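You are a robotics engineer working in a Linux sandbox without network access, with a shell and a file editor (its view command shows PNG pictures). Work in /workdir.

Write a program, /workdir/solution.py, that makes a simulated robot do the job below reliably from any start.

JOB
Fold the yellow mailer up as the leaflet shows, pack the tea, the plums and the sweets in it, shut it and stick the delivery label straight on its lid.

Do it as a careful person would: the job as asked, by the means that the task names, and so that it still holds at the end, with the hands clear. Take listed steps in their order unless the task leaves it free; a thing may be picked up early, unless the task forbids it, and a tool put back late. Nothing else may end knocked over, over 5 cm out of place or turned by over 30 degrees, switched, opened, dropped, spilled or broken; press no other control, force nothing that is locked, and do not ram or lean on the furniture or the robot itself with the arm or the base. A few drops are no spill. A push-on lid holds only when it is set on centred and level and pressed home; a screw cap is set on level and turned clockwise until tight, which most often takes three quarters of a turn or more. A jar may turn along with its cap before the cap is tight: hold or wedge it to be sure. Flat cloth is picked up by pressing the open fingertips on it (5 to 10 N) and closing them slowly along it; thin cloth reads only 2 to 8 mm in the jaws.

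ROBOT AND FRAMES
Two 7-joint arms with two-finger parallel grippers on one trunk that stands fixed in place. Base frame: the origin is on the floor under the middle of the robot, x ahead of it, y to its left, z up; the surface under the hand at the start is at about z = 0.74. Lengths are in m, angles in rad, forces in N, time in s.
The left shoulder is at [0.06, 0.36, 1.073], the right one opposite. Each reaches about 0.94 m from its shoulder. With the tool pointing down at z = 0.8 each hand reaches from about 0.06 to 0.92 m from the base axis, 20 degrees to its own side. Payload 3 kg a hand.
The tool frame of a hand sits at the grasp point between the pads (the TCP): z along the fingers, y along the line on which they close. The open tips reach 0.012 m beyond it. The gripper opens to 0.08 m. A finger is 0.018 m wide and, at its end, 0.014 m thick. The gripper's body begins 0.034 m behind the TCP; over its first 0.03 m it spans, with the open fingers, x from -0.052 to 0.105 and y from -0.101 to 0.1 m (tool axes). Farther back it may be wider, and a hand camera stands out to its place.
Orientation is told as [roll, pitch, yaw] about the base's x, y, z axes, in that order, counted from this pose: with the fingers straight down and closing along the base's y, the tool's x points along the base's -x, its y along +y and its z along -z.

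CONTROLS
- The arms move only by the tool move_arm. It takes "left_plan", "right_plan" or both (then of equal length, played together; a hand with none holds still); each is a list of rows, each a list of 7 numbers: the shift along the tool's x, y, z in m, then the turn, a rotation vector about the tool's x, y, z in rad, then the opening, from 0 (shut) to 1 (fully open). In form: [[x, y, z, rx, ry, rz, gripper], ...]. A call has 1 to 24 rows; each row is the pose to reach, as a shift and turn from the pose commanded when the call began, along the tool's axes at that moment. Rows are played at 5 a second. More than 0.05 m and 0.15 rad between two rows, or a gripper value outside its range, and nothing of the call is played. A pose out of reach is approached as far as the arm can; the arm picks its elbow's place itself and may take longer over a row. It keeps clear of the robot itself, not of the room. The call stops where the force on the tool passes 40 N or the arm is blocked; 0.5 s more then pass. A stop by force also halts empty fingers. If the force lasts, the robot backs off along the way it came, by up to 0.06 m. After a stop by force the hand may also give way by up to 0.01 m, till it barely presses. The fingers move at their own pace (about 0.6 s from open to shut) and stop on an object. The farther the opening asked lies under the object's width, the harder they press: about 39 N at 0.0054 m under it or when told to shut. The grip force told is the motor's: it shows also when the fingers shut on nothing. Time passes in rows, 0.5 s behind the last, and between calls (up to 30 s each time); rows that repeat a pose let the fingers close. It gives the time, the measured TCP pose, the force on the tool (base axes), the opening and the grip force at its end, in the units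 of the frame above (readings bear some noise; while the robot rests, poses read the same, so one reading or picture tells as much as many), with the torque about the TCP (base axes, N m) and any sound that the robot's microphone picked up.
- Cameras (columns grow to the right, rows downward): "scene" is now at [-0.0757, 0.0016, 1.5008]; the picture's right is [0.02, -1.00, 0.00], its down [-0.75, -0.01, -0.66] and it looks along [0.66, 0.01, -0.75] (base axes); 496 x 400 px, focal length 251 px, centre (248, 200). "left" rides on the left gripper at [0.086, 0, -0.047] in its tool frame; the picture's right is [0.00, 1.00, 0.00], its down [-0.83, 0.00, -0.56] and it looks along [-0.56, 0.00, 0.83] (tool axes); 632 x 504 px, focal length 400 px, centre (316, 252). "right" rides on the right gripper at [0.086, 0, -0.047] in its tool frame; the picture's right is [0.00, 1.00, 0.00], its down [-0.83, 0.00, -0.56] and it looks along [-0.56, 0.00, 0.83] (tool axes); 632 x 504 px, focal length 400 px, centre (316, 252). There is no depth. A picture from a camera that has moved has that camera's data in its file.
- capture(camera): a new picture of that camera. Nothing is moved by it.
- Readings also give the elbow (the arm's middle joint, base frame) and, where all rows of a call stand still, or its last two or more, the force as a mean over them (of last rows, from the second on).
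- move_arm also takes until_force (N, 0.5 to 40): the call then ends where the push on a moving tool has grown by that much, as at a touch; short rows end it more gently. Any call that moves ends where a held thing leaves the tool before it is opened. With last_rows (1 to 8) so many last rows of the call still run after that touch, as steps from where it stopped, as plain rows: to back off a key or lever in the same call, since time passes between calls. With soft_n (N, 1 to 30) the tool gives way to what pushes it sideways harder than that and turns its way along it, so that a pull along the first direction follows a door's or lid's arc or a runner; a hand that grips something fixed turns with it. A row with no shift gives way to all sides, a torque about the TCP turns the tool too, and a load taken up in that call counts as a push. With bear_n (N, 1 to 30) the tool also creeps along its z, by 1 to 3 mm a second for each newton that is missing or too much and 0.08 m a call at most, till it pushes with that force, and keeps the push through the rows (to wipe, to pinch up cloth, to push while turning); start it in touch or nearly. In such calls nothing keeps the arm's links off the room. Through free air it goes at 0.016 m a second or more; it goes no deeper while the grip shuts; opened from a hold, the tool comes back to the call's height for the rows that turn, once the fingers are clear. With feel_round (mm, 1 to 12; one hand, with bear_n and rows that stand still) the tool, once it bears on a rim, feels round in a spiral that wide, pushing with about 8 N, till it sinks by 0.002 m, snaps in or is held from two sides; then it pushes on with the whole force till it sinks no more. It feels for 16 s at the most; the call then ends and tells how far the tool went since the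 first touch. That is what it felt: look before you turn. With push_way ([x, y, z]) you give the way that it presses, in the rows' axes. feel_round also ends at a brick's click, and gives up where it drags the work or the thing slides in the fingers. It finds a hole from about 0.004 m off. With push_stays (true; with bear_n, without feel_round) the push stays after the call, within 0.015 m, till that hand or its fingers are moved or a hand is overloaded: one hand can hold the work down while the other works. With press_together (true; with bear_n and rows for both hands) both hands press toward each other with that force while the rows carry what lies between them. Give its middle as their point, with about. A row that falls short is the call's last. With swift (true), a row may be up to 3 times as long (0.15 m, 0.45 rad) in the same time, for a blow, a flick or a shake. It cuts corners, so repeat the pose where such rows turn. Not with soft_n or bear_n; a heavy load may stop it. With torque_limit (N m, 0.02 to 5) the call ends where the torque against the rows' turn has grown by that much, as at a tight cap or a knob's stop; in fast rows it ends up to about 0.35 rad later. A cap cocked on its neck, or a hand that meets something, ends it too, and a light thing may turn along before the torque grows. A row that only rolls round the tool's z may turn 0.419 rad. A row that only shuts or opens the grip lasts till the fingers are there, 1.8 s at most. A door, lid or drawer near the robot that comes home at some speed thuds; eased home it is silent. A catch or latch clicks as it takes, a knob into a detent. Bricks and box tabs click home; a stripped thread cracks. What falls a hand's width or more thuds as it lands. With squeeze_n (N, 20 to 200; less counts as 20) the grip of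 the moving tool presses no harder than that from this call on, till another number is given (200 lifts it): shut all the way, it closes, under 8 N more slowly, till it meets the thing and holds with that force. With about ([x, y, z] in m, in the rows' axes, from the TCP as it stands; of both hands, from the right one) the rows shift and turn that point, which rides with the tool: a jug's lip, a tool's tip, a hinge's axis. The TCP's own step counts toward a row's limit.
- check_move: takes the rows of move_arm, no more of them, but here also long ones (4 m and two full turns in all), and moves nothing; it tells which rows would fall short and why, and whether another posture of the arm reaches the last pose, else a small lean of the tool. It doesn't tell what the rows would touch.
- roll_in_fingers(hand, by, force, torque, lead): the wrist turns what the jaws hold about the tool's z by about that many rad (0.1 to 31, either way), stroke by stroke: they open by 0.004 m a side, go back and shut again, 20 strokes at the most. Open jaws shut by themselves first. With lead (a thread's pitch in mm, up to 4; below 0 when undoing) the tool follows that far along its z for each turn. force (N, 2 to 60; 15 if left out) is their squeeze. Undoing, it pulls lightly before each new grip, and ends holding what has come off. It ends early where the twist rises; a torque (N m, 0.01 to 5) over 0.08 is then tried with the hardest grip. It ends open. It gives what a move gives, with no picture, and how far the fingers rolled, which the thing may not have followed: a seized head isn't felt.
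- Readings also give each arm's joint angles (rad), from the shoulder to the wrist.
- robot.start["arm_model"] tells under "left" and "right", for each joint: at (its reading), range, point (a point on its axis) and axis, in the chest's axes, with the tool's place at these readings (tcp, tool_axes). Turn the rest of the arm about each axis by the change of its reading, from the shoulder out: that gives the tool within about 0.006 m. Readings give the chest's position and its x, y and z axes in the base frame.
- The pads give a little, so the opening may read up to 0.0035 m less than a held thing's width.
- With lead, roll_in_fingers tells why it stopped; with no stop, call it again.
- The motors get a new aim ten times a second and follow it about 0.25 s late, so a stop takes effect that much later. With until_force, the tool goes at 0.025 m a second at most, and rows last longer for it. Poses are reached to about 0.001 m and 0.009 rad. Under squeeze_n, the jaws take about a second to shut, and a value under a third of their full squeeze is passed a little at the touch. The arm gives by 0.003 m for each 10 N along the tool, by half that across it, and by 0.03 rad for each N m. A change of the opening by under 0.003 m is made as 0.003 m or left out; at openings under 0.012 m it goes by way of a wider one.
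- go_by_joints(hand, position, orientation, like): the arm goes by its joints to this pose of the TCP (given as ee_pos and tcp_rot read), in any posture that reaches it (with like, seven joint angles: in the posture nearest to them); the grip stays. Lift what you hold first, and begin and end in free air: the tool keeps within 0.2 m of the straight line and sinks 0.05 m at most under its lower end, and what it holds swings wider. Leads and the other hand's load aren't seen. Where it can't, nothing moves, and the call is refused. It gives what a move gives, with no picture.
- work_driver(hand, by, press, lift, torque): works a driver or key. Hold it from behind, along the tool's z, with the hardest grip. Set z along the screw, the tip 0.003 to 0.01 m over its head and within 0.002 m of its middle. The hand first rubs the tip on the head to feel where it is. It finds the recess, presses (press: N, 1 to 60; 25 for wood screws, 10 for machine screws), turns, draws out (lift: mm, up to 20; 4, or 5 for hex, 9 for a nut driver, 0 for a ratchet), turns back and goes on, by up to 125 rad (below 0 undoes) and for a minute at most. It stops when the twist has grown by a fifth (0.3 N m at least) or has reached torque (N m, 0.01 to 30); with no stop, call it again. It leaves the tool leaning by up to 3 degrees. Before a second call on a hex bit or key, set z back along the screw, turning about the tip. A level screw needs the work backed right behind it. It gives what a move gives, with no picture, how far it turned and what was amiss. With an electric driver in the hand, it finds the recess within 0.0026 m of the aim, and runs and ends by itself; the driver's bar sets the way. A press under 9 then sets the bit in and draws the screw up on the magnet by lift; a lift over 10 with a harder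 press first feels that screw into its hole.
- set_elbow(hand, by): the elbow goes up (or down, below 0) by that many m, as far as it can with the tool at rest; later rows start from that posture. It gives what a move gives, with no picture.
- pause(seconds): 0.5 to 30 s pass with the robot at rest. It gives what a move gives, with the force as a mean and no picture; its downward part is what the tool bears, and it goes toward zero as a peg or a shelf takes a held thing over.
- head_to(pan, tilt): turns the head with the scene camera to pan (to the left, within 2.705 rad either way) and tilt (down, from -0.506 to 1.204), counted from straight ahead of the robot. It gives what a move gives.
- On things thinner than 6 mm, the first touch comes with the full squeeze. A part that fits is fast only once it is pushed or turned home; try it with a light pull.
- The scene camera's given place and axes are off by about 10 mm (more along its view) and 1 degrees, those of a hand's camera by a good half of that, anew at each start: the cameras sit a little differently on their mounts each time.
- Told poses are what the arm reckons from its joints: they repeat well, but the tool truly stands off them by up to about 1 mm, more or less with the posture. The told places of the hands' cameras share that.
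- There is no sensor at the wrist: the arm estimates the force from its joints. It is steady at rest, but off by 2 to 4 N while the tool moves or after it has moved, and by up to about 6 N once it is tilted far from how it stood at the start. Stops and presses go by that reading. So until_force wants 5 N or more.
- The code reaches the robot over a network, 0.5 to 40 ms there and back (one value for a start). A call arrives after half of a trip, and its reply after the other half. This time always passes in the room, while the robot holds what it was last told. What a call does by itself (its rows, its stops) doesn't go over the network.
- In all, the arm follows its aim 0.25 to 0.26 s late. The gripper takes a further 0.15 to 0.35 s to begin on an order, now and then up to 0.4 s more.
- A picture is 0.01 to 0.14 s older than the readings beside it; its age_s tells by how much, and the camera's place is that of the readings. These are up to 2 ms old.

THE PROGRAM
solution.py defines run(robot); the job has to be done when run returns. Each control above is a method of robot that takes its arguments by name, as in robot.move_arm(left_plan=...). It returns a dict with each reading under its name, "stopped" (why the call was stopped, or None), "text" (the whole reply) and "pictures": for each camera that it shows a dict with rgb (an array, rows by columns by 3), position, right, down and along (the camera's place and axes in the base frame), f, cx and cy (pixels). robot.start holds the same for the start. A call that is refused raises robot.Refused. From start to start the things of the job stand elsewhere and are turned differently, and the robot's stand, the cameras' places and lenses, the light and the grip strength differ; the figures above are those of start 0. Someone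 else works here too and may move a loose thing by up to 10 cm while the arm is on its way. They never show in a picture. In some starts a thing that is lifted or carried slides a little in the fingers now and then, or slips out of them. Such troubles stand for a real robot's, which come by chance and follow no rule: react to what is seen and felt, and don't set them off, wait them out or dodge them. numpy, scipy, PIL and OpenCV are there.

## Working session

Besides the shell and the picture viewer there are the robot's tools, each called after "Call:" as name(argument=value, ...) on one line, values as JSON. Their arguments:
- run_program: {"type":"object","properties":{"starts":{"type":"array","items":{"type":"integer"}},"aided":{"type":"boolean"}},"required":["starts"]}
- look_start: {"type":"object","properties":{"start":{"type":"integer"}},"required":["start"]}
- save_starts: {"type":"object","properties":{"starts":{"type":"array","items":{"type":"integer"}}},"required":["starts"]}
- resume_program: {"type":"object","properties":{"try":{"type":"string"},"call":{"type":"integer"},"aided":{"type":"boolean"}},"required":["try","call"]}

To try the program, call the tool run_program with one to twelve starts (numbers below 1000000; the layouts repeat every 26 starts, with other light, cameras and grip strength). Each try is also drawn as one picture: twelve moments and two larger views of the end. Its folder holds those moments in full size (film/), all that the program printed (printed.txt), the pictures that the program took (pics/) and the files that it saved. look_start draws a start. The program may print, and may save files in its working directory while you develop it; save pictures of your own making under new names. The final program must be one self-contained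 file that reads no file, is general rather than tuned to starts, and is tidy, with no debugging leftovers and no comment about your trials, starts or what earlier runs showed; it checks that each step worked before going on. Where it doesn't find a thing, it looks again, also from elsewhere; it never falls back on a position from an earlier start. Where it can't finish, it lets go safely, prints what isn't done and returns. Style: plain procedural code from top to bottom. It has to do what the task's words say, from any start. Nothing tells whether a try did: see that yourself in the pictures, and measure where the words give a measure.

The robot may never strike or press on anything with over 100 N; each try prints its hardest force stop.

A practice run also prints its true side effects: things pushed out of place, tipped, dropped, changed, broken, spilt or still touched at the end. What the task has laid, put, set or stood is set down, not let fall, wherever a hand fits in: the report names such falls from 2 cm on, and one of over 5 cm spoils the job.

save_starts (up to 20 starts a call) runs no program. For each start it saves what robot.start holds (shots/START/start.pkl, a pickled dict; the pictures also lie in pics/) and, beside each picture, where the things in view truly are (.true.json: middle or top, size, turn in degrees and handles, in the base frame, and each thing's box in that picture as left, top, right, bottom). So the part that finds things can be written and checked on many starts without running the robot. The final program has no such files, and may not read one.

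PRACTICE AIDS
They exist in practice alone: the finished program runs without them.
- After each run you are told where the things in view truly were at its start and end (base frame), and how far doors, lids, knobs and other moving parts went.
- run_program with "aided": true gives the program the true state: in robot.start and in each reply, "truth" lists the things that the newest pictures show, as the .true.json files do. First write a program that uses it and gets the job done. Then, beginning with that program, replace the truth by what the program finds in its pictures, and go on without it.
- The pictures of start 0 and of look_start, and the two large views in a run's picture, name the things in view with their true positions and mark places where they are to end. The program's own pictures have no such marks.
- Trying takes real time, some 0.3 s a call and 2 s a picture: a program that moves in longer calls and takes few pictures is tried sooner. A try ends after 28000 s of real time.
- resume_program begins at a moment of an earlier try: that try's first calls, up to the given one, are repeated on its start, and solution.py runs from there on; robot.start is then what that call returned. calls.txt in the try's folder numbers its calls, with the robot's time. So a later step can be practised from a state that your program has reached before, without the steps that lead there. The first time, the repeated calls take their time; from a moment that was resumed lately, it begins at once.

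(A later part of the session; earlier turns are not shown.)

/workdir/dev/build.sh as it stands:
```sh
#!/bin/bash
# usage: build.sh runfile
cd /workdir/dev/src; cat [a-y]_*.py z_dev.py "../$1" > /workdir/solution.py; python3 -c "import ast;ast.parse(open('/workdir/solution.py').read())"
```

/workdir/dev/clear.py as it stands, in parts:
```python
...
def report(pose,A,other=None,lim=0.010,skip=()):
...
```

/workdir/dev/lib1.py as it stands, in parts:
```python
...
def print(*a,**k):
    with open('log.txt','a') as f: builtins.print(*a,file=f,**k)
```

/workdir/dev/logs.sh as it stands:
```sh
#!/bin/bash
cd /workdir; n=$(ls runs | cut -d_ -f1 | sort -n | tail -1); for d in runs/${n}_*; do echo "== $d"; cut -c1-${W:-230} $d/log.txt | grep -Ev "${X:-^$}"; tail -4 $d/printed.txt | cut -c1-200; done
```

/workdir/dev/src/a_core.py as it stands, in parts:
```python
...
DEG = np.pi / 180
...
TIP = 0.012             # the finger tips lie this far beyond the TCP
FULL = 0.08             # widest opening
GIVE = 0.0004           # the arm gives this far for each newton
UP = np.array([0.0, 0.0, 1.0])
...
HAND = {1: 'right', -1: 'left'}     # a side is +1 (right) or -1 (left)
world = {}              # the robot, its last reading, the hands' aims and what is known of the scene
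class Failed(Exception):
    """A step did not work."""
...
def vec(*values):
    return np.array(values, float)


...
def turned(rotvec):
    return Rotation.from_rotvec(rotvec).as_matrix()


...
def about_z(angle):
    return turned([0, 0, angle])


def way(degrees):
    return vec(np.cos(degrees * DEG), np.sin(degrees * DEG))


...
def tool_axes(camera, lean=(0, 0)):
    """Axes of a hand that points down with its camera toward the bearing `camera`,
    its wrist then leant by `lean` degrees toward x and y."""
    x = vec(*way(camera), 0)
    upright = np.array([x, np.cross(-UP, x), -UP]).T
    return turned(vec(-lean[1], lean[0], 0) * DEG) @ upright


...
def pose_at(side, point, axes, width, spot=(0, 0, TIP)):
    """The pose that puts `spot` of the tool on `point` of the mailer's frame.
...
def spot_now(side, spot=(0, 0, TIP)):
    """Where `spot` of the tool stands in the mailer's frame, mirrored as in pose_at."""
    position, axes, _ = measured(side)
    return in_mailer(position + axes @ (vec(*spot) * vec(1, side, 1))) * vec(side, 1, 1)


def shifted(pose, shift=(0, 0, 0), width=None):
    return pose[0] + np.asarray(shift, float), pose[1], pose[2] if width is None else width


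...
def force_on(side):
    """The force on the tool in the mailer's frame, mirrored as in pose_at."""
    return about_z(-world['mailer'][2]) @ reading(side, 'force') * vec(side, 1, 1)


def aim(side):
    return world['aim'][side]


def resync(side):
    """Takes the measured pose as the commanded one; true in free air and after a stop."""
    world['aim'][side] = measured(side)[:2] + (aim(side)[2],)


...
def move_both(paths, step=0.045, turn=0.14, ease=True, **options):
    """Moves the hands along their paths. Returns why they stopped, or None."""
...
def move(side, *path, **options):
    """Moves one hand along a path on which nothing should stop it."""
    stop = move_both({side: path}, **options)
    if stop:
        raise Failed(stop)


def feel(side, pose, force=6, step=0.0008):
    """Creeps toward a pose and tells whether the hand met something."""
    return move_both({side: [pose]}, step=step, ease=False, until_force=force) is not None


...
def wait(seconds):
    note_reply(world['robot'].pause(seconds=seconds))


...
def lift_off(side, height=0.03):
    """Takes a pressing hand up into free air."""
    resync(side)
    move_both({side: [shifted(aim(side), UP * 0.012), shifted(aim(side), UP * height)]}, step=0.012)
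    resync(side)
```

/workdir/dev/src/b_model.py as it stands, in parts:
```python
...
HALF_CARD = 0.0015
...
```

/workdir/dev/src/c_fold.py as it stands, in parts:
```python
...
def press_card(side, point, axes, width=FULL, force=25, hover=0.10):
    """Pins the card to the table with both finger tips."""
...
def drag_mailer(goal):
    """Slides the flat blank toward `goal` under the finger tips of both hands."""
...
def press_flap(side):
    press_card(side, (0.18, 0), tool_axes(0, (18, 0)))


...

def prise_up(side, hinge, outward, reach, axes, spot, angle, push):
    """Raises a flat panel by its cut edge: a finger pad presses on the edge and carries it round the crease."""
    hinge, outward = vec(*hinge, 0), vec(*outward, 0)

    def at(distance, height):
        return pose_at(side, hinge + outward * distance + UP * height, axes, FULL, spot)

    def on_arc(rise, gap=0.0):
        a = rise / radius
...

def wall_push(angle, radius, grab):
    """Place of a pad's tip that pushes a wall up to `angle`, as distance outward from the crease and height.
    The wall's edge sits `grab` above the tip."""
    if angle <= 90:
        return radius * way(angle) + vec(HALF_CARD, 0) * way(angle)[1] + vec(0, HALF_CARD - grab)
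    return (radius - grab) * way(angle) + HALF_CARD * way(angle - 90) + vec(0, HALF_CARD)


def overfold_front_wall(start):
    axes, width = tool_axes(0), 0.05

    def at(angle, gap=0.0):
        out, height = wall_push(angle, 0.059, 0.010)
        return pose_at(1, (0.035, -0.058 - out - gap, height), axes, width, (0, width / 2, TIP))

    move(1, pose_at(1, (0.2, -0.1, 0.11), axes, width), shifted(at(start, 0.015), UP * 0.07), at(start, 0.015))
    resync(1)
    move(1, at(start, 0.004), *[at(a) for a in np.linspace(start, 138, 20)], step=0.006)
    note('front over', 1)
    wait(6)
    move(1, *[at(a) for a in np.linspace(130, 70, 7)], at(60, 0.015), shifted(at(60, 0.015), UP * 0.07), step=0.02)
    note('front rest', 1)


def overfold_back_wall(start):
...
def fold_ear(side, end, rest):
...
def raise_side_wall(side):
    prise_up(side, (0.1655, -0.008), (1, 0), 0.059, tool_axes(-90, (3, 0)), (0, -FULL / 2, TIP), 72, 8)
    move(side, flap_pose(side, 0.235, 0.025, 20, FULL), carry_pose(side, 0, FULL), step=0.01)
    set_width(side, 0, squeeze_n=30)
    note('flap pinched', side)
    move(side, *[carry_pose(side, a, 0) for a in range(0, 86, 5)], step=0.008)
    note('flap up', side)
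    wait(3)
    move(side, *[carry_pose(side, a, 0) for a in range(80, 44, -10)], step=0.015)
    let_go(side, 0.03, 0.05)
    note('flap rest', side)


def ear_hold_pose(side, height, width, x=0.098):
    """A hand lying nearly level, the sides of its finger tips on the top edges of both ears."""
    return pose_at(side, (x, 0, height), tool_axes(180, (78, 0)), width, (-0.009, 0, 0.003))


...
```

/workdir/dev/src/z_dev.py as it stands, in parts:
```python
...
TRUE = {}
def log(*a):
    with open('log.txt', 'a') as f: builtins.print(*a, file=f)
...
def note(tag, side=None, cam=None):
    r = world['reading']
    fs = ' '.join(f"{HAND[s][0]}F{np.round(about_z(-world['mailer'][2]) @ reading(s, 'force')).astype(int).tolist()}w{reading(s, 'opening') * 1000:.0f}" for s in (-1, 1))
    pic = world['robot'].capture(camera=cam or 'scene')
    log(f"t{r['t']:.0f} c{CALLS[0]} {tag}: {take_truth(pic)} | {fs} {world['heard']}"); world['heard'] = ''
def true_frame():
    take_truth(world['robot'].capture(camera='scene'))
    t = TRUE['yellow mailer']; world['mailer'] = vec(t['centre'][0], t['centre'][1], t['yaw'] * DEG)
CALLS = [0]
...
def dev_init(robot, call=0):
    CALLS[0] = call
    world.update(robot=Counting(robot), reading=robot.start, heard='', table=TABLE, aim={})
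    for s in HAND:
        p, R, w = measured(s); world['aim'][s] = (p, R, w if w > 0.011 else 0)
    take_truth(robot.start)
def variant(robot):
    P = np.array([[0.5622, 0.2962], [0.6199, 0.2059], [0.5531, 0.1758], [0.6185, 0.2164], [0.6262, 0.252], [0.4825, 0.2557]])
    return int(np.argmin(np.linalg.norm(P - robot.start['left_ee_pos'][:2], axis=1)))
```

View /workdir/runs/040_start33/film.png

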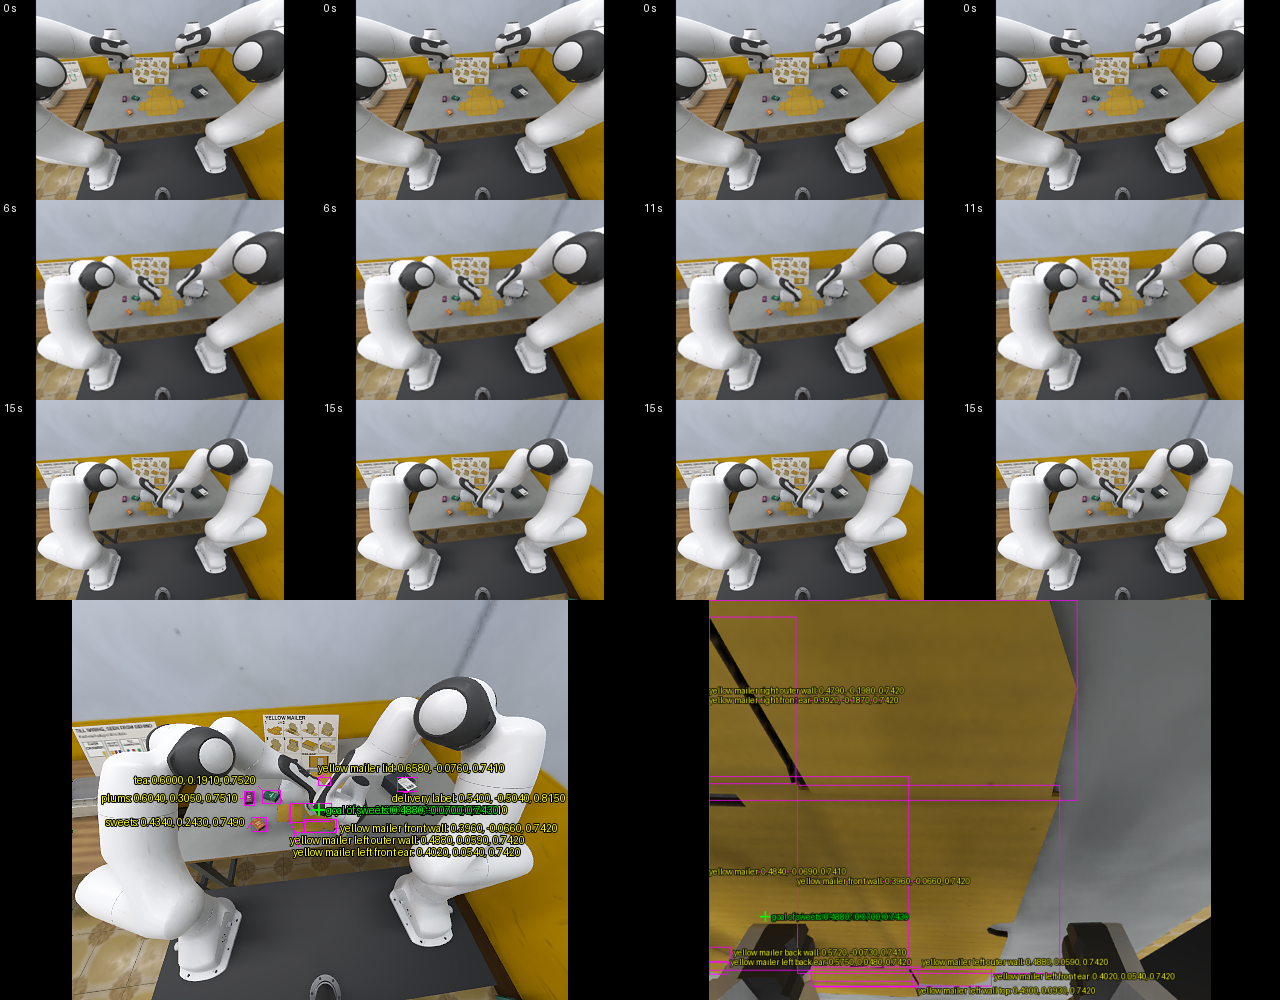

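```bash
cd /workdir
python3 - <<'E'
import re
s=open('dev/src/c_fold.py').read()
a=s.index('def prise_up('); b=s.index('def wall_push(')
new='''def edge_pose(side, point, bearing):
    """The open hand with the lower edge of its outer pad at `point`, facing a cut edge that looks toward `bearing`."""
    return pose_at(side, point, tool_axes(bearing - 90, 3 * way(bearing)), FULL, (0, -FULL / 2, TIP))


def prise_up(side, edge, bearing, hinge, outward, angle, push=7):
    """Raises flat card by a cut edge: a finger pad presses on the edge and carries it round the crease."""
    normal, hinge = vec(*way(bearing), 0), vec(*hinge, HALF_CARD)
    axis = vec(outward[1], -outward[0], 0)

    def at(gap, height, turn=0):
        return edge_pose(side, hinge + turned(axis * turn * DEG) @ (vec(*edge, height) + normal * gap - hinge), bearing)

    def pushing():
        return (force_on(side) - idle) @ normal

    move(side, at(0.01, 0.06), at(0.01, 0.02))
    resync(side)
    move(side, at(0.01, 0.006), step=0.006)
    if not feel(side, at(0.01, -0.006)):
        raise Failed('the table was not felt')
    floor = spot_now(side, (0, -FULL / 2, TIP))[2] + 0.0002
    move(side, at(0.009, floor + 0.002), *[at(0.005, floor)] * 3, step=0.002)
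    idle, gap = force_on(side), -push * GIVE
    for _ in range(4):
        move(side, *[at(gap, floor)] * 3, step=0.0015, ease=False)
        log('   prise', round(floor, 4), 'gap', round(gap, 4), spot_now(side, (0, -FULL / 2, TIP)), force_on(side) - idle)
        if pushing() > push - 2:
            break
        gap -= (push - max(pushing(), 0)) * GIVE
    reach = (vec(*edge, 0) - hinge) @ vec(*outward, 0)
    first = 0.012 / reach / DEG
    move(side, *[at(gap - 0.002 * part, floor, first * part) for part in np.linspace(0.15, 1, 7)], ease=False)
    note('prising %s' % (force_on(side) - idle).round(), side)
    gap -= 0.002
    move(side, *[at(gap, floor, turn) for turn in np.linspace(first, angle, 16)], ease=False)
    note('prised %s' % (force_on(side) - idle).round(), side)
    wait(2)
    move(side, *[at(gap + out, floor, angle * part) for part, out in
                 zip(np.linspace(0.95, 0.5, 8), [0, 0, 0, 0.001, 0.003, 0.007, 0.015, 0.025])])
    resync(side)


def prise_by_wing(crease, angle):
    prise_up(1, (0.116, 0.214), 71, (0, crease), (0, 1), angle)
    move(1, shifted(aim(1), about_z(world['mailer'][2]) @ vec(0.06, 0, 0.02)))


def prise_front_wall():
    press_card(-1, (0.045, -0.086), tool_axes(-90, (0, -14)), 0.07)
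    prise_by_wing(-0.058, 52)
    resync(-1)
    move(-1, shifted(aim(-1), UP * 0.03), step=0.004)
    lift_off(-1, 0.05)
    note('front prised', 1)


def prise_back_wall():
    press_card(-1, (0.05, -0.015), tool_axes(0, (19, 0)), 0.056, hover=0.08)
    prise_by_wing(0.058, 48)
    move(1, pose_at(1, (0.22, -0.06, 0.12), tool_axes(0, (10, 0)), FULL))
    lift_off(-1, 0.08)
    note('back prised', 1)


'''
s=s[:a]+new+s[b:]
s=s.replace("press_card(side, (0.18, 0), tool_axes(0, (18, 0)))","press_card(side, (0.172, 0), tool_axes(0, (18, 0)))")
s=s.replace("axes, width = tool_axes(0), 0.05\n","axes, width = tool_axes(0, (10, 0)), 0.05\n").replace("(0.035, -0.058 - out - gap, height)","(-0.03, -0.058 - out - gap, height)")
s=s.replace("prise_up(side, (0.1655, -0.008), (1, 0), 0.059, tool_axes(-90, (3, 0)), (0, -FULL / 2, TIP), 72, 8)","prise_up(side, (0.2245, -0.006), 0, (0.1655, 0), (1, 0), 72, 8)")
s=s.replace("def ear_hold_pose(side, height, width, x=0.098)","def ear_hold_pose(side, height, width, x=0.106)")
open('dev/src/c_fold.py','w').write(s)
E
cat > /tmp/c1.py <<'E'
exec(open('/workdir/dev/clear.py').read())
hold=pose_at(-1,(0.045,-0.086,0.003),tool_axes(-90,(0,-14)),0.07)
for turn in (0,30,52):
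    h=vec(0,-0.058,0.0015); p=h+turned(vec(turn*DEG,0,0))@(vec(0.116,0.214,0.001)-h)
    pose=edge_pose(1,p,71)
    # express in base-panel frame
    R=turned(vec(-turn*DEG,0,0)); f=lambda P:(h+R@(P[0]-h),R@P[1],P[2])
    print(turn,report(f(pose),{'front':turn},f(hold),0.03),'||',report(f(hold),{'front':turn},None,0.02))
hold=pose_at(-1,(0.05,-0.015,0.003),tool_axes(0,(19,0)),0.056)
for turn in (0,30,48):
    h=vec(0,0.058,0.0015); p=h+turned(vec(turn*DEG,0,0))@(vec(0.116,0.214,0.001)-h)
    print(turn,report(edge_pose(1,p,71),{'front':25,'back':turn},hold,0.03),'||',report(hold,{'front':25,'back':turn},None,0.02))
hold=pose_at(-1,(0.172,0,0.003),tool_axes(0,(18,0)),0.08)
for a in (25,60,90,135):
    out,height=wall_push(a,0.059,0.010)
    pose=pose_at(1,(-0.03,-0.058-out,height),tool_axes(0,(10,0)),0.05,(0,0.025,TIP))
    print(a,report(pose,{'front':a,'back':20},hold,0.02),'||',report(hold,{'front':a,'back':20},None,0.02))
E
python3 /tmp/c1.py
```

```text
0 f+/back 5; f+/lid 2; f+/Rbe 6; f+/Rwin 2; f-/lid 19; f-/tuck 26; f-/Rwin -1 || f+/base 18; f+/front -1; f+/Lfe -0; f+/Lout 18; f-/base 18; f-/front -1
30 body/table 4; body/tuck 29; f-/lid 19; f-/tuck 26; f-/Rwin -1 || f+/base 18; f+/front -1; f+/Lfe -0; f+/Lout 18; f-/base 18; f-/front -1
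52 body/table -26; body/tuck 18; f-/lid 19; f-/tuck 24; f-/Rwin -1 || f+/base 18; f+/front -1; f+/Lfe -0; f+/Lout 18; f-/base 18; f-/front -1
0 f+/back 5; f+/lid 2; f+/Rbe 6; f+/Rwin 2; f-/lid 19; f-/tuck 26; f-/Rwin -1 || body/front 10; body/Lfe 14; cam/table 16; cam/Lout 13; cam/Ltop 14; cam/Linn 17; f+/base -0; f-/base -1; f-/front -0
30 body/tuck 29; f-/lid 19; f-/tuck 26; f-/Rwin -1 || body/front 10; body/back 17; body/Lfe 14; body/Lbe 19; cam/table 16; cam/Lout 13; cam/Ltop 14; cam/Linn 17; f+/base -0; f-/base -1; f-/front -0
48 body/tuck 20; f-/lid 19; f-/tuck 25; f-/Rwin -1 || body/front 10; body/back 2; body/lid 10; body/Lfe 14; body/Lbe 8; body/Lwin 12; cam/table 16; cam/Lout 13; cam/Ltop 14; cam/Linn 17; f+/base -0; f-/base -1; f-/front -0
25 f+/front -0; f-/base 12; f-/front 9 || cam/table 18; f+/Lbe 18; f+/Lout 5; f+/Ltop 2; f+/Linn -1; f-/Lfe 18; f-/Lout 5; f-/Ltop 2; f-/Linn -1
60 cam/front 19; f+/front -1 || cam/table 18; f+/Lbe 18; f+/Lout 5; f+/Ltop 2; f+/Linn -1; f-/Lfe 16; f-/Lout 5; f-/Ltop 2; f-/Linn -1
90 cam/front 18; f+/front 0 || body/Lfe 18; cam/table 18; f+/Lbe 18; f+/Lout 5; f+/Ltop 2; f+/Linn -1; f-/Lfe 15; f-/Lout 5; f-/Ltop 2; f-/Linn -1
135 f+/front 0 || cam/table 18; f+/Lbe 18; f+/Lout 5; f+/Ltop 2; f+/Linn -1; f-/Lfe 14; f-/Lout 5; f-/Ltop 2; f-/Linn -1
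```

```bash
cd /workdir && sed -i 's/press_card(-1, (0.045, -0.086)/press_card(-1, (0.04, -0.086)/; s/press_card(-1, (0.05, -0.015), tool_axes(0, (19, 0)), 0.056, hover=0.08)/press_card(-1, (0.05, -0.019), tool_axes(0, (19, 0)), 0.04, hover=0.08)/; s/prise_by_wing(0.058, 48)/prise_by_wing(0.058, 46)/' dev/src/c_fold.py && cat > dev/r1.py <<'E'

def run(robot):
    dev_init(robot); true_frame()
    try:
        move_both({s: [pose_at(s, (0.24, -0.04, 0.16), about_z(-90 * DEG - world['mailer'][2]) @ tool_axes(0), 0)] for s in HAND})
        if abs(world['mailer'][2] / DEG + 90) > 5 or world['mailer'][0] < 0.42: straighten()
        move_both({1: [pose_at(1, (0.2, 0.1, 0.1), tool_axes(0), FULL)], -1: [pose_at(-1, (0.15, -0.08, 0.1), tool_axes(-90), FULL)]})
        prise_front_wall(); true_frame()
        prise_back_wall(); true_frame()
        log('CALL', CALLS[0])
        press_flap(-1)
        overfold_front_wall(TRUE['front']['now']); true_frame()
        overfold_back_wall(TRUE['back']['now']); true_frame()
        log('CALL', CALLS[0])
        fold_ear(1, 1, 72)
        fold_ear(1, -1, 72)
        log('CALL', CALLS[0])
    except Failed as e:
        log('FAILED', e); note('fail')
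E
dev/build.sh r1.py
```

```text
(no output)
```

Call:
run_program(starts=[7,13], aided=true)

```text
start 7: the program ran to its end; ended at 86 s after 50 calls; force stops 1, the hardest at 55 N; side effects: order box front is still touched; order box left inner is still touched; picture: runs/041_start7/film.png
truly, at the start (base frame, m): yellow mailer middle [0.483, -0.07, 0.741], turned -92.0 degrees; tea middle [0.6, 0.191, 0.752], turned 150.0 degrees; yellow mailer inside top [0.487, -0.07, 0.743], turned -92.0 degrees; plums middle [0.604, 0.305, 0.751], turned 93.0 degrees; sweets middle [0.434, 0.243, 0.749], turned 127.0 degrees; delivery label middle [0.54, -0.504, 0.815], turned -68.0 degrees; yellow mailer right lid wing middle [0.654, -0.186, 0.741], turned to 0.0 degrees (shut 90.0, open 0.0); yellow mailer right back ear middle [0.565, -0.193, 0.741], turned to 0.0 degrees (shut 90.0, open 0.0); yellow mailer lid middle [0.657, -0.076, 0.741], turned to -0.0 degrees (shut 90.0, open 0.0); yellow mailer back wall middle [0.571, -0.073, 0.741], turned to -0.0 degrees (shut 90.0, open 0.0); yellow mailer right outer wall middle [0.478, -0.199, 0.741], turned to -0.0 degrees (shut 90.0, open 0.0); yellow mailer tuck flap middle [0.74, -0.08, 0.741], turned to -0.0 degrees (shut 90.0, open 0.0); yellow mailer right inner wall middle [0.475, -0.266, 0.741], turned to 0.0 degrees (shut 90.0, open 0.0); yellow mailer left inner wall middle [0.491, 0.126, 0.741], turned to 0.0 degrees (shut 90.0, open 0.0); yellow mailer left lid wing middle [0.662, 0.033, 0.741], turned to 0.0 degrees (shut 90.0, open 0.0); yellow mailer left wall top middle [0.489, 0.093, 0.741], turned to 0.0 degrees (shut 90.0, open 0.0)
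truly, at the end (base frame, m): yellow mailer middle [0.485, -0.071, 0.741], turned -92.0 degrees; tea middle [0.6, 0.191, 0.752], turned 150.0 degrees; plums middle [0.604, 0.305, 0.751], turned 93.0 degrees; sweets middle [0.434, 0.243, 0.749], turned 127.0 degrees; delivery label middle [0.54, -0.504, 0.815], turned -68.0 degrees; yellow mailer left wall top middle [0.492, 0.092, 0.742], turned to -0.2 degrees (shut 90.0, open 0.0); yellow mailer left inner wall middle [0.493, 0.125, 0.741], turned to 0.1 degrees (shut 90.0, open 0.0); yellow mailer front wall middle [0.397, -0.067, 0.741], turned to -0.0 degrees (shut 90.0, open 0.0); yellow mailer left outer wall middle [0.49, 0.058, 0.742], turned to 0.0 degrees (shut 90.0, open 0.0); yellow mailer left front ear middle [0.403, 0.053, 0.742], turned to 0.1 degrees (shut 90.0, open 0.0); yellow mailer left back ear middle [0.576, 0.046, 0.747], turned to 0.0 degrees (shut 90.0, open 0.0); yellow mailer left lid wing middle [0.662, 0.031, 0.763], turned to 0.1 degrees (shut 90.0, open 0.0); yellow mailer back wall middle [0.572, -0.074, 0.747], turned to 11.0 degrees (shut 90.0, open 0.0); yellow mailer lid middle [0.657, -0.078, 0.763], turned to -0.9 degrees (shut 90.0, open 0.0); yellow mailer right inner wall middle [0.476, -0.267, 0.742], turned to -0.0 degrees (shut 90.0, open 0.0); yellow mailer tuck flap middle [0.738, -0.081, 0.778], turned to 1.0 degrees (shut 90.0, open 0.0)
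truly, parts that move: yellow mailer right lid wing turns from 90 (shut) to 0 (open) degrees: 0 at the start, 0 to 8.1 on the way, 1.1 at the end; yellow mailer right back ear turns from 90 (shut) to 0 (open) degrees: 0 at the start, 0 to 0 on the way, 0 at the end; yellow mailer lid turns from 90 (shut) to 0 (open) degrees: -0 at the start, -0.9 to 14.1 on the way, -0.9 at the end; yellow mailer back wall turns from 90 (shut) to 0 (open) degrees: -0 at the start, -0.3 to 35.3 on the way, 11 at the end; yellow mailer right outer wall turns from 90 (shut) to 0 (open) degrees: -0 at the start, -0 to 0.3 on the way, 0.1 at the end; yellow mailer tuck flap turns from 90 (shut) to 0 (open) degrees: -0 at the start, -0 to 1 on the way, 1 at the end; yellow mailer right inner wall turns from 90 (shut) to 0 (open) degrees: 0 at the start, 0 to 0 on the way, -0 at the end; yellow mailer left inner wall turns from 90 (shut) to 0 (open) degrees: 0 at the start, 0 to 0.3 on the way, 0.1 at the end

start 13: the program crashed; ended at 4 s after 2 calls; force stops 0; side effects: none; picture: runs/041_start13/film.png
truly, at the start (base frame, m): yellow mailer middle [0.51, 0.083, 0.741], turned -41.0 degrees; tea middle [0.64, 0.419, 0.752], turned 91.0 degrees; yellow mailer inside top [0.512, 0.086, 0.743], turned -41.0 degrees; plums middle [0.429, 0.463, 0.751], turned -69.0 degrees; sweets middle [0.723, 0.489, 0.749], turned -166.0 degrees; delivery label middle [0.455, -0.315, 0.815], turned -72.0 degrees; yellow mailer front wall middle [0.452, 0.017, 0.741], turned to 0.0 degrees (shut 90.0, open 0.0); yellow mailer right front ear middle [0.543, -0.062, 0.741], turned to -0.0 degrees (shut 90.0, open 0.0); yellow mailer right outer wall middle [0.607, -0.002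, 0.741], turned to -0.0 degrees (shut 90.0, open 0.0); yellow mailer right wall top middle [0.632, -0.025, 0.741], turned to 0.0 degrees (shut 90.0, open 0.0); yellow mailer back wall middle [0.568, 0.149, 0.741], turned to -0.0 degrees (shut 90.0, open 0.0); yellow mailer right back ear middle [0.657, 0.068, 0.741], turned to 0.0 degrees (shut 90.0, open 0.0); yellow mailer right inner wall middle [0.657, -0.047, 0.741], turned to 0.0 degrees (shut 90.0, open 0.0); yellow mailer left front ear middle [0.362, 0.097, 0.741], turned to -0.0 degrees (shut 90.0, open 0.0); yellow mailer left outer wall middle [0.413, 0.168, 0.741], turned to -0.0 degrees (shut 90.0, open 0.0); yellow mailer left back ear middle [0.477, 0.228, 0.741], turned to 0.0 degrees (shut 90.0, open 0.0)
truly, at the end (base frame, m): yellow mailer middle [0.51, 0.083, 0.741], turned -41.0 degrees; tea middle [0.64, 0.419, 0.752], turned 91.0 degrees; yellow mailer inside top [0.512, 0.086, 0.743], turned -41.0 degrees; plums middle [0.429, 0.463, 0.751], turned -69.0 degrees; sweets middle [0.723, 0.489, 0.749], turned -166.0 degrees; delivery label middle [0.455, -0.315, 0.815], turned -72.0 degrees; yellow mailer right inner wall middle [0.657, -0.047, 0.741], turned to 0.0 degrees (shut 90.0, open 0.0); yellow mailer left inner wall middle [0.363, 0.213, 0.741], turned to 0.0 degrees (shut 90.0, open 0.0); yellow mailer right wall top middle [0.632, -0.025, 0.741], turned to 0.0 degrees (shut 90.0, open 0.0); yellow mailer left wall top middle [0.388, 0.191, 0.741], turned to 0.0 degrees (shut 90.0, open 0.0); yellow mailer right outer wall middle [0.607, -0.002, 0.741], turned to -0.0 degrees (shut 90.0, open 0.0); yellow mailer left outer wall middle [0.413, 0.168, 0.741], turned to -0.0 degrees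 (shut 90.0, open 0.0); yellow mailer left front ear middle [0.362, 0.097, 0.741], turned to -0.0 degrees (shut 90.0, open 0.0); yellow mailer right front ear middle [0.543, -0.062, 0.741], turned to -0.0 degrees (shut 90.0, open 0.0); yellow mailer right back ear middle [0.657, 0.068, 0.741], turned to 0.0 degrees (shut 90.0, open 0.0); yellow mailer left back ear middle [0.477, 0.228, 0.741], turned to 0.0 degrees (shut 90.0, open 0.0)
truly, parts that move: yellow mailer front wall turns from 90 (shut) to 0 (open) degrees: 0 at the start, 0 to 0 on the way, 0 at the end; yellow mailer right front ear turns from 90 (shut) to 0 (open) degrees: -0 at the start, -0 to -0 on the way, -0 at the end; yellow mailer right outer wall turns from 90 (shut) to 0 (open) degrees: -0 at the start, -0 to -0 on the way, -0 at the end; yellow mailer right wall top turns from 90 (shut) to 0 (open) degrees: 0 at the start, 0 to 0 on the way, 0 at the end; yellow mailer back wall turns from 90 (shut) to 0 (open) degrees: -0 at the start, -0 to -0 on the way, -0 at the end; yellow mailer right back ear turns from 90 (shut) to 0 (open) degrees: 0 at the start, 0 to 0 on the way, 0 at the end; yellow mailer right inner wall turns from 90 (shut) to 0 (open) degrees: 0 at the start, 0 to 0 on the way, 0 at the end; yellow mailer left front ear turns from 90 (shut) to 0 (open) degrees: -0 at the start, -0 to -0 on the way, -0 at the end
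Traceback (most recent call last):
  File "solution.py", line 610, in run
    if abs(world['mailer'][2] / DEG + 90) > 5 or world['mailer'][0] < 0.42: straighten()
                                                                            ^^^^^^^^^^
NameError: name 'straighten' is not defined
```

```bash
cd /workdir && dev/logs.sh
```

```text
== runs/041_start13
  File "solution.py", line 610, in run
    if abs(world['mailer'][2] / DEG + 90) > 5 or world['mailer'][0] < 0.42: straighten()
                                                                            ^^^^^^^^^^
NameError: name 'straighten' is not defined
== runs/041_start7
   prise 0.0009 gap -0.0028 [0.116  0.2133 0.0017] [ 2.0787  6.3764 -3.1   ]
t26 c14 prising [ 4.  7. -3.]: M[0.483, -0.07, 0.742]y-92t1 Rwin=2 lid=2 back=2 | lF[-5, -5, 25]w70 rF[3, 8, -3]w80 
t29 c16 prised [-0.  0. -3.]: M[0.483, -0.07, 0.742]y-92t0 | lF[-5, -4, 25]w70 rF[-1, 1, -3]w80 
t39 c22 front prised: M[0.483, -0.07, 0.742]y-92t0 | lF[0, 0, -1]w70 rF[-1, -1, 0]w80 
   prise 0.0014 gap -0.0028 [0.1156 0.2133 0.0013] [ 2.4065  5.5874 -0.4   ]
t61 c34 prising [ 3.  7. -0.]: M[0.483, -0.07, 0.741]y-93t0 Rwin=2 lid=2 back=3 | lF[-3, -7, 25]w40 rF[2, 9, 0]w80 
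t64 c36 prised [4. 4. 2.]: M[0.483, -0.07, 0.741]y-93t0 Rwin=8 lid=14 back=35 | lF[-3, -6, 25]w40 rF[3, 5, 1]w80 
t75 c42 back prised: M[0.483, -0.07, 0.743]y-93t1 back=11 | lF[-1, -1, -1]w40 rF[0, 3, 0]w80 
CALL 43
   STOP 49 stopped in row 2 (right hand): the force on the tool passed its limit at 55 N (the readings are from after the stop); the commanded pose is now the me
FAILED stopped in row 2 (right hand): the force on the tool passed its limit at 55 N (the readings are from after the stop); the commanded pose is now the measured one
t86 c50 fail: M[0.485, -0.071, 0.741]y-92t0 back=11 | lF[-2, 1, 3]w80 rF[0, 2, 3]w50 cut: runs/041_start13/log.txt: No such file or directory
```

```bash
cd /workdir && python3 - <<'E'
s=open('dev/src/c_fold.py').read()
a=s.index("    first = 0.012 / reach / DEG"); b=s.index("    wait(2)\n    move(side, *[at(gap + out")
s=s[:a]+'''    extra = P['extra'] * reach / 0.27
    turns = np.arange(0, angle, 0.004 / reach / DEG)
    for chunk in np.array_split(turns, 8):
        move(side, *[at(gap - np.interp(turn, [0, 22], [0, extra]), floor, turn) for turn in chunk], ease=False)
        note('prising %.0f %s' % (chunk[-1], (force_on(side) - idle).round()), side)
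    gap -= extra
'''+s[b:]
open('dev/src/c_fold.py','w').write(s)
E
cat >> dev/src/z_dev.py <<'E'
P = {}
def straighten(x=None, y=None):
    m = world['mailer']; t = vec(max(m[0], 0.45) if x is None else x, m[1] if y is None else y, -90 * DEG)
    drag_mailer(t)
    note('dragged to %s' % t); true_frame()
E
cat > dev/r2.py <<'E'

def run(robot):
    dev_init(robot); true_frame()
    P['extra'] = [0.003, 0.0045, 0.006][variant(robot)]; log(P)
    try:
        move_both({1: [pose_at(1, (0.2, 0.1, 0.1), tool_axes(0), FULL)], -1: [pose_at(-1, (0.15, -0.08, 0.1), tool_axes(-90), FULL)]})
        prise_front_wall(); true_frame()
        prise_back_wall(); true_frame()
    except Failed as e:
        log('FAILED', e); note('fail')
E
dev/build.sh r2.py
```

```text
(no output)
```

Call:
run_program(starts=[7,33,59], aided=true)

```text
start 7: the program ran to its end; ended at 89 s after 68 calls; force stops 0; side effects: none; picture: runs/042_start7/film.png
truly, at the start (base frame, m): yellow mailer middle [0.483, -0.07, 0.741], turned -92.0 degrees; tea middle [0.6, 0.191, 0.752], turned 150.0 degrees; yellow mailer inside top [0.487, -0.07, 0.743], turned -92.0 degrees; plums middle [0.604, 0.305, 0.751], turned 93.0 degrees; sweets middle [0.434, 0.243, 0.749], turned 127.0 degrees; delivery label middle [0.54, -0.504, 0.815], turned -68.0 degrees; yellow mailer right lid wing middle [0.654, -0.186, 0.741], turned to 0.0 degrees (shut 90.0, open 0.0); yellow mailer right back ear middle [0.565, -0.193, 0.741], turned to 0.0 degrees (shut 90.0, open 0.0); yellow mailer lid middle [0.657, -0.076, 0.741], turned to -0.0 degrees (shut 90.0, open 0.0); yellow mailer back wall middle [0.571, -0.073, 0.741], turned to -0.0 degrees (shut 90.0, open 0.0); yellow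 mailer right outer wall middle [0.478, -0.199, 0.741], turned to -0.0 degrees (shut 90.0, open 0.0); yellow mailer tuck flap middle [0.74, -0.08, 0.741], turned to -0.0 degrees (shut 90.0, open 0.0); yellow mailer right inner wall middle [0.475, -0.266, 0.741], turned to 0.0 degrees (shut 90.0, open 0.0); yellow mailer left inner wall middle [0.491, 0.126, 0.741], turned to 0.0 degrees (shut 90.0, open 0.0); yellow mailer left lid wing middle [0.662, 0.033, 0.741], turned to 0.0 degrees (shut 90.0, open 0.0); yellow mailer left wall top middle [0.489, 0.093, 0.741], turned to 0.0 degrees (shut 90.0, open 0.0)
truly, at the end (base frame, m): yellow mailer middle [0.483, -0.07, 0.744], turned -92.0 degrees; tea middle [0.6, 0.191, 0.752], turned 150.0 degrees; yellow mailer inside top [0.487, -0.07, 0.745], turned -92.0 degrees; plums middle [0.604, 0.305, 0.751], turned 93.0 degrees; sweets middle [0.434, 0.243, 0.749], turned 127.0 degrees; yellow mailer left outer wall middle [0.488, 0.059, 0.744], turned to 0.1 degrees (shut 90.0, open 0.0); yellow mailer front wall middle [0.395, -0.066, 0.748], turned to 0.2 degrees (shut 90.0, open 0.0); yellow mailer left front ear middle [0.402, 0.054, 0.748], turned to 0.0 degrees (shut 90.0, open 0.0); yellow mailer left wall top middle [0.49, 0.093, 0.744], turned to -0.0 degrees (shut 90.0, open 0.0); yellow mailer right inner wall middle [0.474, -0.266, 0.744], turned to -0.0 degrees (shut 90.0, open 0.0); yellow mailer back wall middle [0.571, -0.074, 0.742], turned to 3.3 degrees (shut 90.0, open 0.0); yellow mailer left back ear middle [0.575, 0.047, 0.742], turned to -0.0 degrees (shut 90.0, open 0.0); yellow mailer right wall top middle [0.476, -0.233, 0.744], turned to -0.0 degrees (shut 90.0, open 0.0); yellow mailer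 right front ear middle [0.391, -0.186, 0.748], turned to -0.0 degrees (shut 90.0, open 0.0); yellow mailer left inner wall middle [0.491, 0.126, 0.744], turned to -0.0 degrees (shut 90.0, open 0.0); yellow mailer right outer wall middle [0.477, -0.199, 0.744], turned to 0.0 degrees (shut 90.0, open 0.0)
truly, parts that move: yellow mailer right lid wing turns from 90 (shut) to 0 (open) degrees: 0 at the start, 0 to 8.2 on the way, 0.2 at the end; yellow mailer right back ear turns from 90 (shut) to 0 (open) degrees: 0 at the start, -0.1 to 0 on the way, -0 at the end; yellow mailer lid turns from 90 (shut) to 0 (open) degrees: -0 at the start, -0.4 to 16.1 on the way, 1.7 at the end; yellow mailer back wall turns from 90 (shut) to 0 (open) degrees: -0 at the start, -0 to 16.3 on the way, 3.3 at the end; yellow mailer right outer wall turns from 90 (shut) to 0 (open) degrees: -0 at the start, -0 to 0.8 on the way, 0 at the end; yellow mailer tuck flap turns from 90 (shut) to 0 (open) degrees: -0 at the start, -0 to 0.4 on the way, 0.4 at the end; yellow mailer right inner wall turns from 90 (shut) to 0 (open) degrees: 0 at the start, 0 to 0 on the way, -0 at the end; yellow mailer left inner wall turns from 90 (shut) to 0 (open) degrees: 0 at the start, 0 to 0 on the way, -0 at the end

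start 33: the program ran to its end; ended at 89 s after 67 calls; force stops 0; side effects: none; picture: runs/042_start33/film.png
truly, at the start (base frame, m): yellow mailer middle [0.483, -0.07, 0.741], turned -92.0 degrees; tea middle [0.6, 0.191, 0.752], turned 150.0 degrees; yellow mailer inside top [0.487, -0.07, 0.743], turned -92.0 degrees; plums middle [0.604, 0.305, 0.751], turned 93.0 degrees; sweets middle [0.434, 0.243, 0.749], turned 127.0 degrees; delivery label middle [0.54, -0.504, 0.815], turned -68.0 degrees; yellow mailer right back ear middle [0.565, -0.193, 0.741], turned to 0.0 degrees (shut 90.0, open 0.0); yellow mailer right lid wing middle [0.654, -0.186, 0.741], turned to 0.0 degrees (shut 90.0, open 0.0); yellow mailer left inner wall middle [0.491, 0.126, 0.741], turned to 0.0 degrees (shut 90.0, open 0.0); yellow mailer right inner wall middle [0.475, -0.266, 0.741], turned to 0.0 degrees (shut 90.0, open 0.0); yellow mailer left back ear middle [0.574, 0.047, 0.741], turned to 0.0 degrees (shut 90.0, open 0.0); label feeder middle [0.58, -0.488, 0.777], turned -68.0 degrees; yellow mailer left lid wing middle [0.662, 0.033, 0.741], turned to 0.0 degrees (shut 90.0, open 0.0); yellow mailer right outer wall middle [0.478, -0.199, 0.741], turned to -0.0 degrees (shut 90.0, open 0.0); yellow mailer left outer wall middle [0.488, 0.059, 0.741], turned to -0.0 degrees (shut 90.0, open 0.0); yellow mailer lid middle [0.657, -0.076, 0.741], turned to -0.0 degrees (shut 90.0, open 0.0)
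truly, at the end (base frame, m): yellow mailer middle [0.483, -0.07, 0.742], turned -93.0 degrees; tea middle [0.6, 0.191, 0.752], turned 150.0 degrees; yellow mailer inside top [0.487, -0.071, 0.743], turned -93.0 degrees; plums middle [0.604, 0.305, 0.751], turned 93.0 degrees; sweets middle [0.434, 0.243, 0.749], turned 127.0 degrees; yellow mailer left outer wall middle [0.488, 0.059, 0.742], turned to 0.1 degrees (shut 90.0, open 0.0); yellow mailer front wall middle [0.395, -0.066, 0.742], turned to 0.0 degrees (shut 90.0, open 0.0); yellow mailer left front ear middle [0.402, 0.054, 0.742], turned to 0.0 degrees (shut 90.0, open 0.0); yellow mailer left wall top middle [0.49, 0.092, 0.742], turned to -0.0 degrees (shut 90.0, open 0.0); yellow mailer right inner wall middle [0.474, -0.266, 0.742], turned to -0.0 degrees (shut 90.0, open 0.0); yellow mailer back wall middle [0.571, -0.074, 0.743], turned to 3.8 degrees (shut 90.0, open 0.0); yellow mailer left back ear middle [0.575, 0.046, 0.743], turned to -0.0 degrees (shut 90.0, open 0.0); yellow mailer right wall top middle [0.475, -0.233, 0.742], turned to -0.0 degrees (shut 90.0, open 0.0); yellow mailer right front ear middle [0.391, -0.187, 0.742], turned to -0.0 degrees (shut 90.0, open 0.0); yellow mailer left inner wall middle [0.491, 0.126, 0.742], turned to -0.0 degrees (shut 90.0, open 0.0); yellow mailer right outer wall middle [0.477, -0.199, 0.742], turned to 0.0 degrees (shut 90.0, open 0.0)
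truly, parts that move: yellow mailer right back ear turns from 90 (shut) to 0 (open) degrees: 0 at the start, 0 to 0 on the way, -0 at the end; yellow mailer right lid wing turns from 90 (shut) to 0 (open) degrees: 0 at the start, 0 to 7.5 on the way, 0.6 at the end; yellow mailer left inner wall turns from 90 (shut) to 0 (open) degrees: 0 at the start, 0 to 0 on the way, -0 at the end; yellow mailer right inner wall turns from 90 (shut) to 0 (open) degrees: 0 at the start, 0 to 0 on the way, -0 at the end; yellow mailer left back ear turns from 90 (shut) to 0 (open) degrees: 0 at the start, 0 to 0 on the way, -0 at the end; yellow mailer left lid wing turns from 90 (shut) to 0 (open) degrees: 0 at the start, -0.1 to 1.4 on the way, 1.4 at the end; yellow mailer right outer wall turns from 90 (shut) to 0 (open) degrees: -0 at the start, -0 to 0.9 on the way, 0 at the end; yellow mailer left outer wall turns from 90 (shut) to 0 (open) degrees: -0 at the start, -0 to 1.1 on the way, 0.1 at the end

start 59: the program ran to its end; ended at 78 s after 59 calls; force stops 1, the hardest at 40 N; side effects: order box is still touched; picture: runs/042_start59/film.png
truly, at the start (base frame, m): yellow mailer middle [0.483, -0.07, 0.741], turned -92.0 degrees; tea middle [0.6, 0.191, 0.752], turned 150.0 degrees; yellow mailer inside top [0.487, -0.07, 0.743], turned -92.0 degrees; plums middle [0.604, 0.305, 0.751], turned 93.0 degrees; sweets middle [0.434, 0.243, 0.749], turned 127.0 degrees; delivery label middle [0.54, -0.504, 0.815], turned -68.0 degrees; yellow mailer right back ear middle [0.565, -0.193, 0.741], turned to 0.0 degrees (shut 90.0, open 0.0); yellow mailer right inner wall middle [0.475, -0.266, 0.741], turned to 0.0 degrees (shut 90.0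, open 0.0); yellow mailer right wall top middle [0.477, -0.232, 0.741], turned to 0.0 degrees (shut 90.0, open 0.0); yellow mailer right lid wing middle [0.654, -0.186, 0.741], turned to 0.0 degrees (shut 90.0, open 0.0); yellow mailer right outer wall middle [0.478, -0.199, 0.741], turned to -0.0 degrees (shut 90.0, open 0.0); yellow mailer left inner wall middle [0.491, 0.126, 0.741], turned to 0.0 degrees (shut 90.0, open 0.0); label feeder middle [0.58, -0.488, 0.777], turned -68.0 degrees; yellow mailer left wall top middle [0.489, 0.093, 0.741], turned to 0.0 degrees (shut 90.0, open 0.0); yellow mailer left back ear middle [0.574, 0.047, 0.741], turned to 0.0 degrees (shut 90.0, open 0.0); yellow mailer left outer wall middle [0.488, 0.059, 0.741], turned to -0.0 degrees (shut 90.0, open 0.0)
truly, at the end (base frame, m): yellow mailer middle [0.482, -0.07, 0.742], turned -93.0 degrees; tea middle [0.6, 0.191, 0.752], turned 150.0 degrees; yellow mailer inside top [0.486, -0.07, 0.743], turned -93.0 degrees; plums middle [0.604, 0.305, 0.751], turned 93.0 degrees; sweets middle [0.434, 0.243, 0.749], turned 127.0 degrees; delivery label middle [0.54, -0.504, 0.815], turned -68.0 degrees; yellow mailer left outer wall middle [0.489, 0.059, 0.742], turned to 0.3 degrees (shut 90.0, open 0.0); yellow mailer front wall middle [0.395, -0.066, 0.742], turned to 0.0 degrees (shut 90.0, open 0.0); yellow mailer left front ear middle [0.402, 0.054, 0.742], turned to 0.0 degrees (shut 90.0, open 0.0); yellow mailer right lid wing middle [0.652, -0.188, 0.75], turned to 0.2 degrees (shut 90.0, open 0.0); yellow mailer left wall top middle [0.49, 0.093, 0.742], turned to -0.0 degrees (shut 90.0, open 0.0); yellow mailer right back ear middle [0.563, -0.194, 0.743], turned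 to -0.0 degrees (shut 90.0, open 0.0); yellow mailer back wall middle [0.571, -0.074, 0.743], turned to 2.4 degrees (shut 90.0, open 0.0); yellow mailer left back ear middle [0.575, 0.046, 0.743], turned to -0.0 degrees (shut 90.0, open 0.0); yellow mailer lid middle [0.656, -0.078, 0.749], turned to 3.1 degrees (shut 90.0, open 0.0); yellow mailer left inner wall middle [0.492, 0.126, 0.742], turned to -0.0 degrees (shut 90.0, open 0.0)
truly, parts that move: yellow mailer right back ear turns from 90 (shut) to 0 (open) degrees: 0 at the start, 0 to 0 on the way, -0 at the end; yellow mailer right inner wall turns from 90 (shut) to 0 (open) degrees: 0 at the start, 0 to 0 on the way, -0 at the end; yellow mailer right wall top turns from 90 (shut) to 0 (open) degrees: 0 at the start, 0 to 0 on the way, -0 at the end; yellow mailer right lid wing turns from 90 (shut) to 0 (open) degrees: 0 at the start, 0 to 7.8 on the way, 0.2 at the end; yellow mailer right outer wall turns from 90 (shut) to 0 (open) degrees: -0 at the start, -0 to 0.4 on the way, 0.2 at the end; yellow mailer left inner wall turns from 90 (shut) to 0 (open) degrees: 0 at the start, 0 to 0 on the way, -0 at the end; yellow mailer left wall top turns from 90 (shut) to 0 (open) degrees: 0 at the start, 0 to 0 on the way, -0 at the end; yellow mailer left back ear turns from 90 (shut) to 0 (open) degrees: 0 at the start, 0 to 0 on the way, -0 at the end
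```

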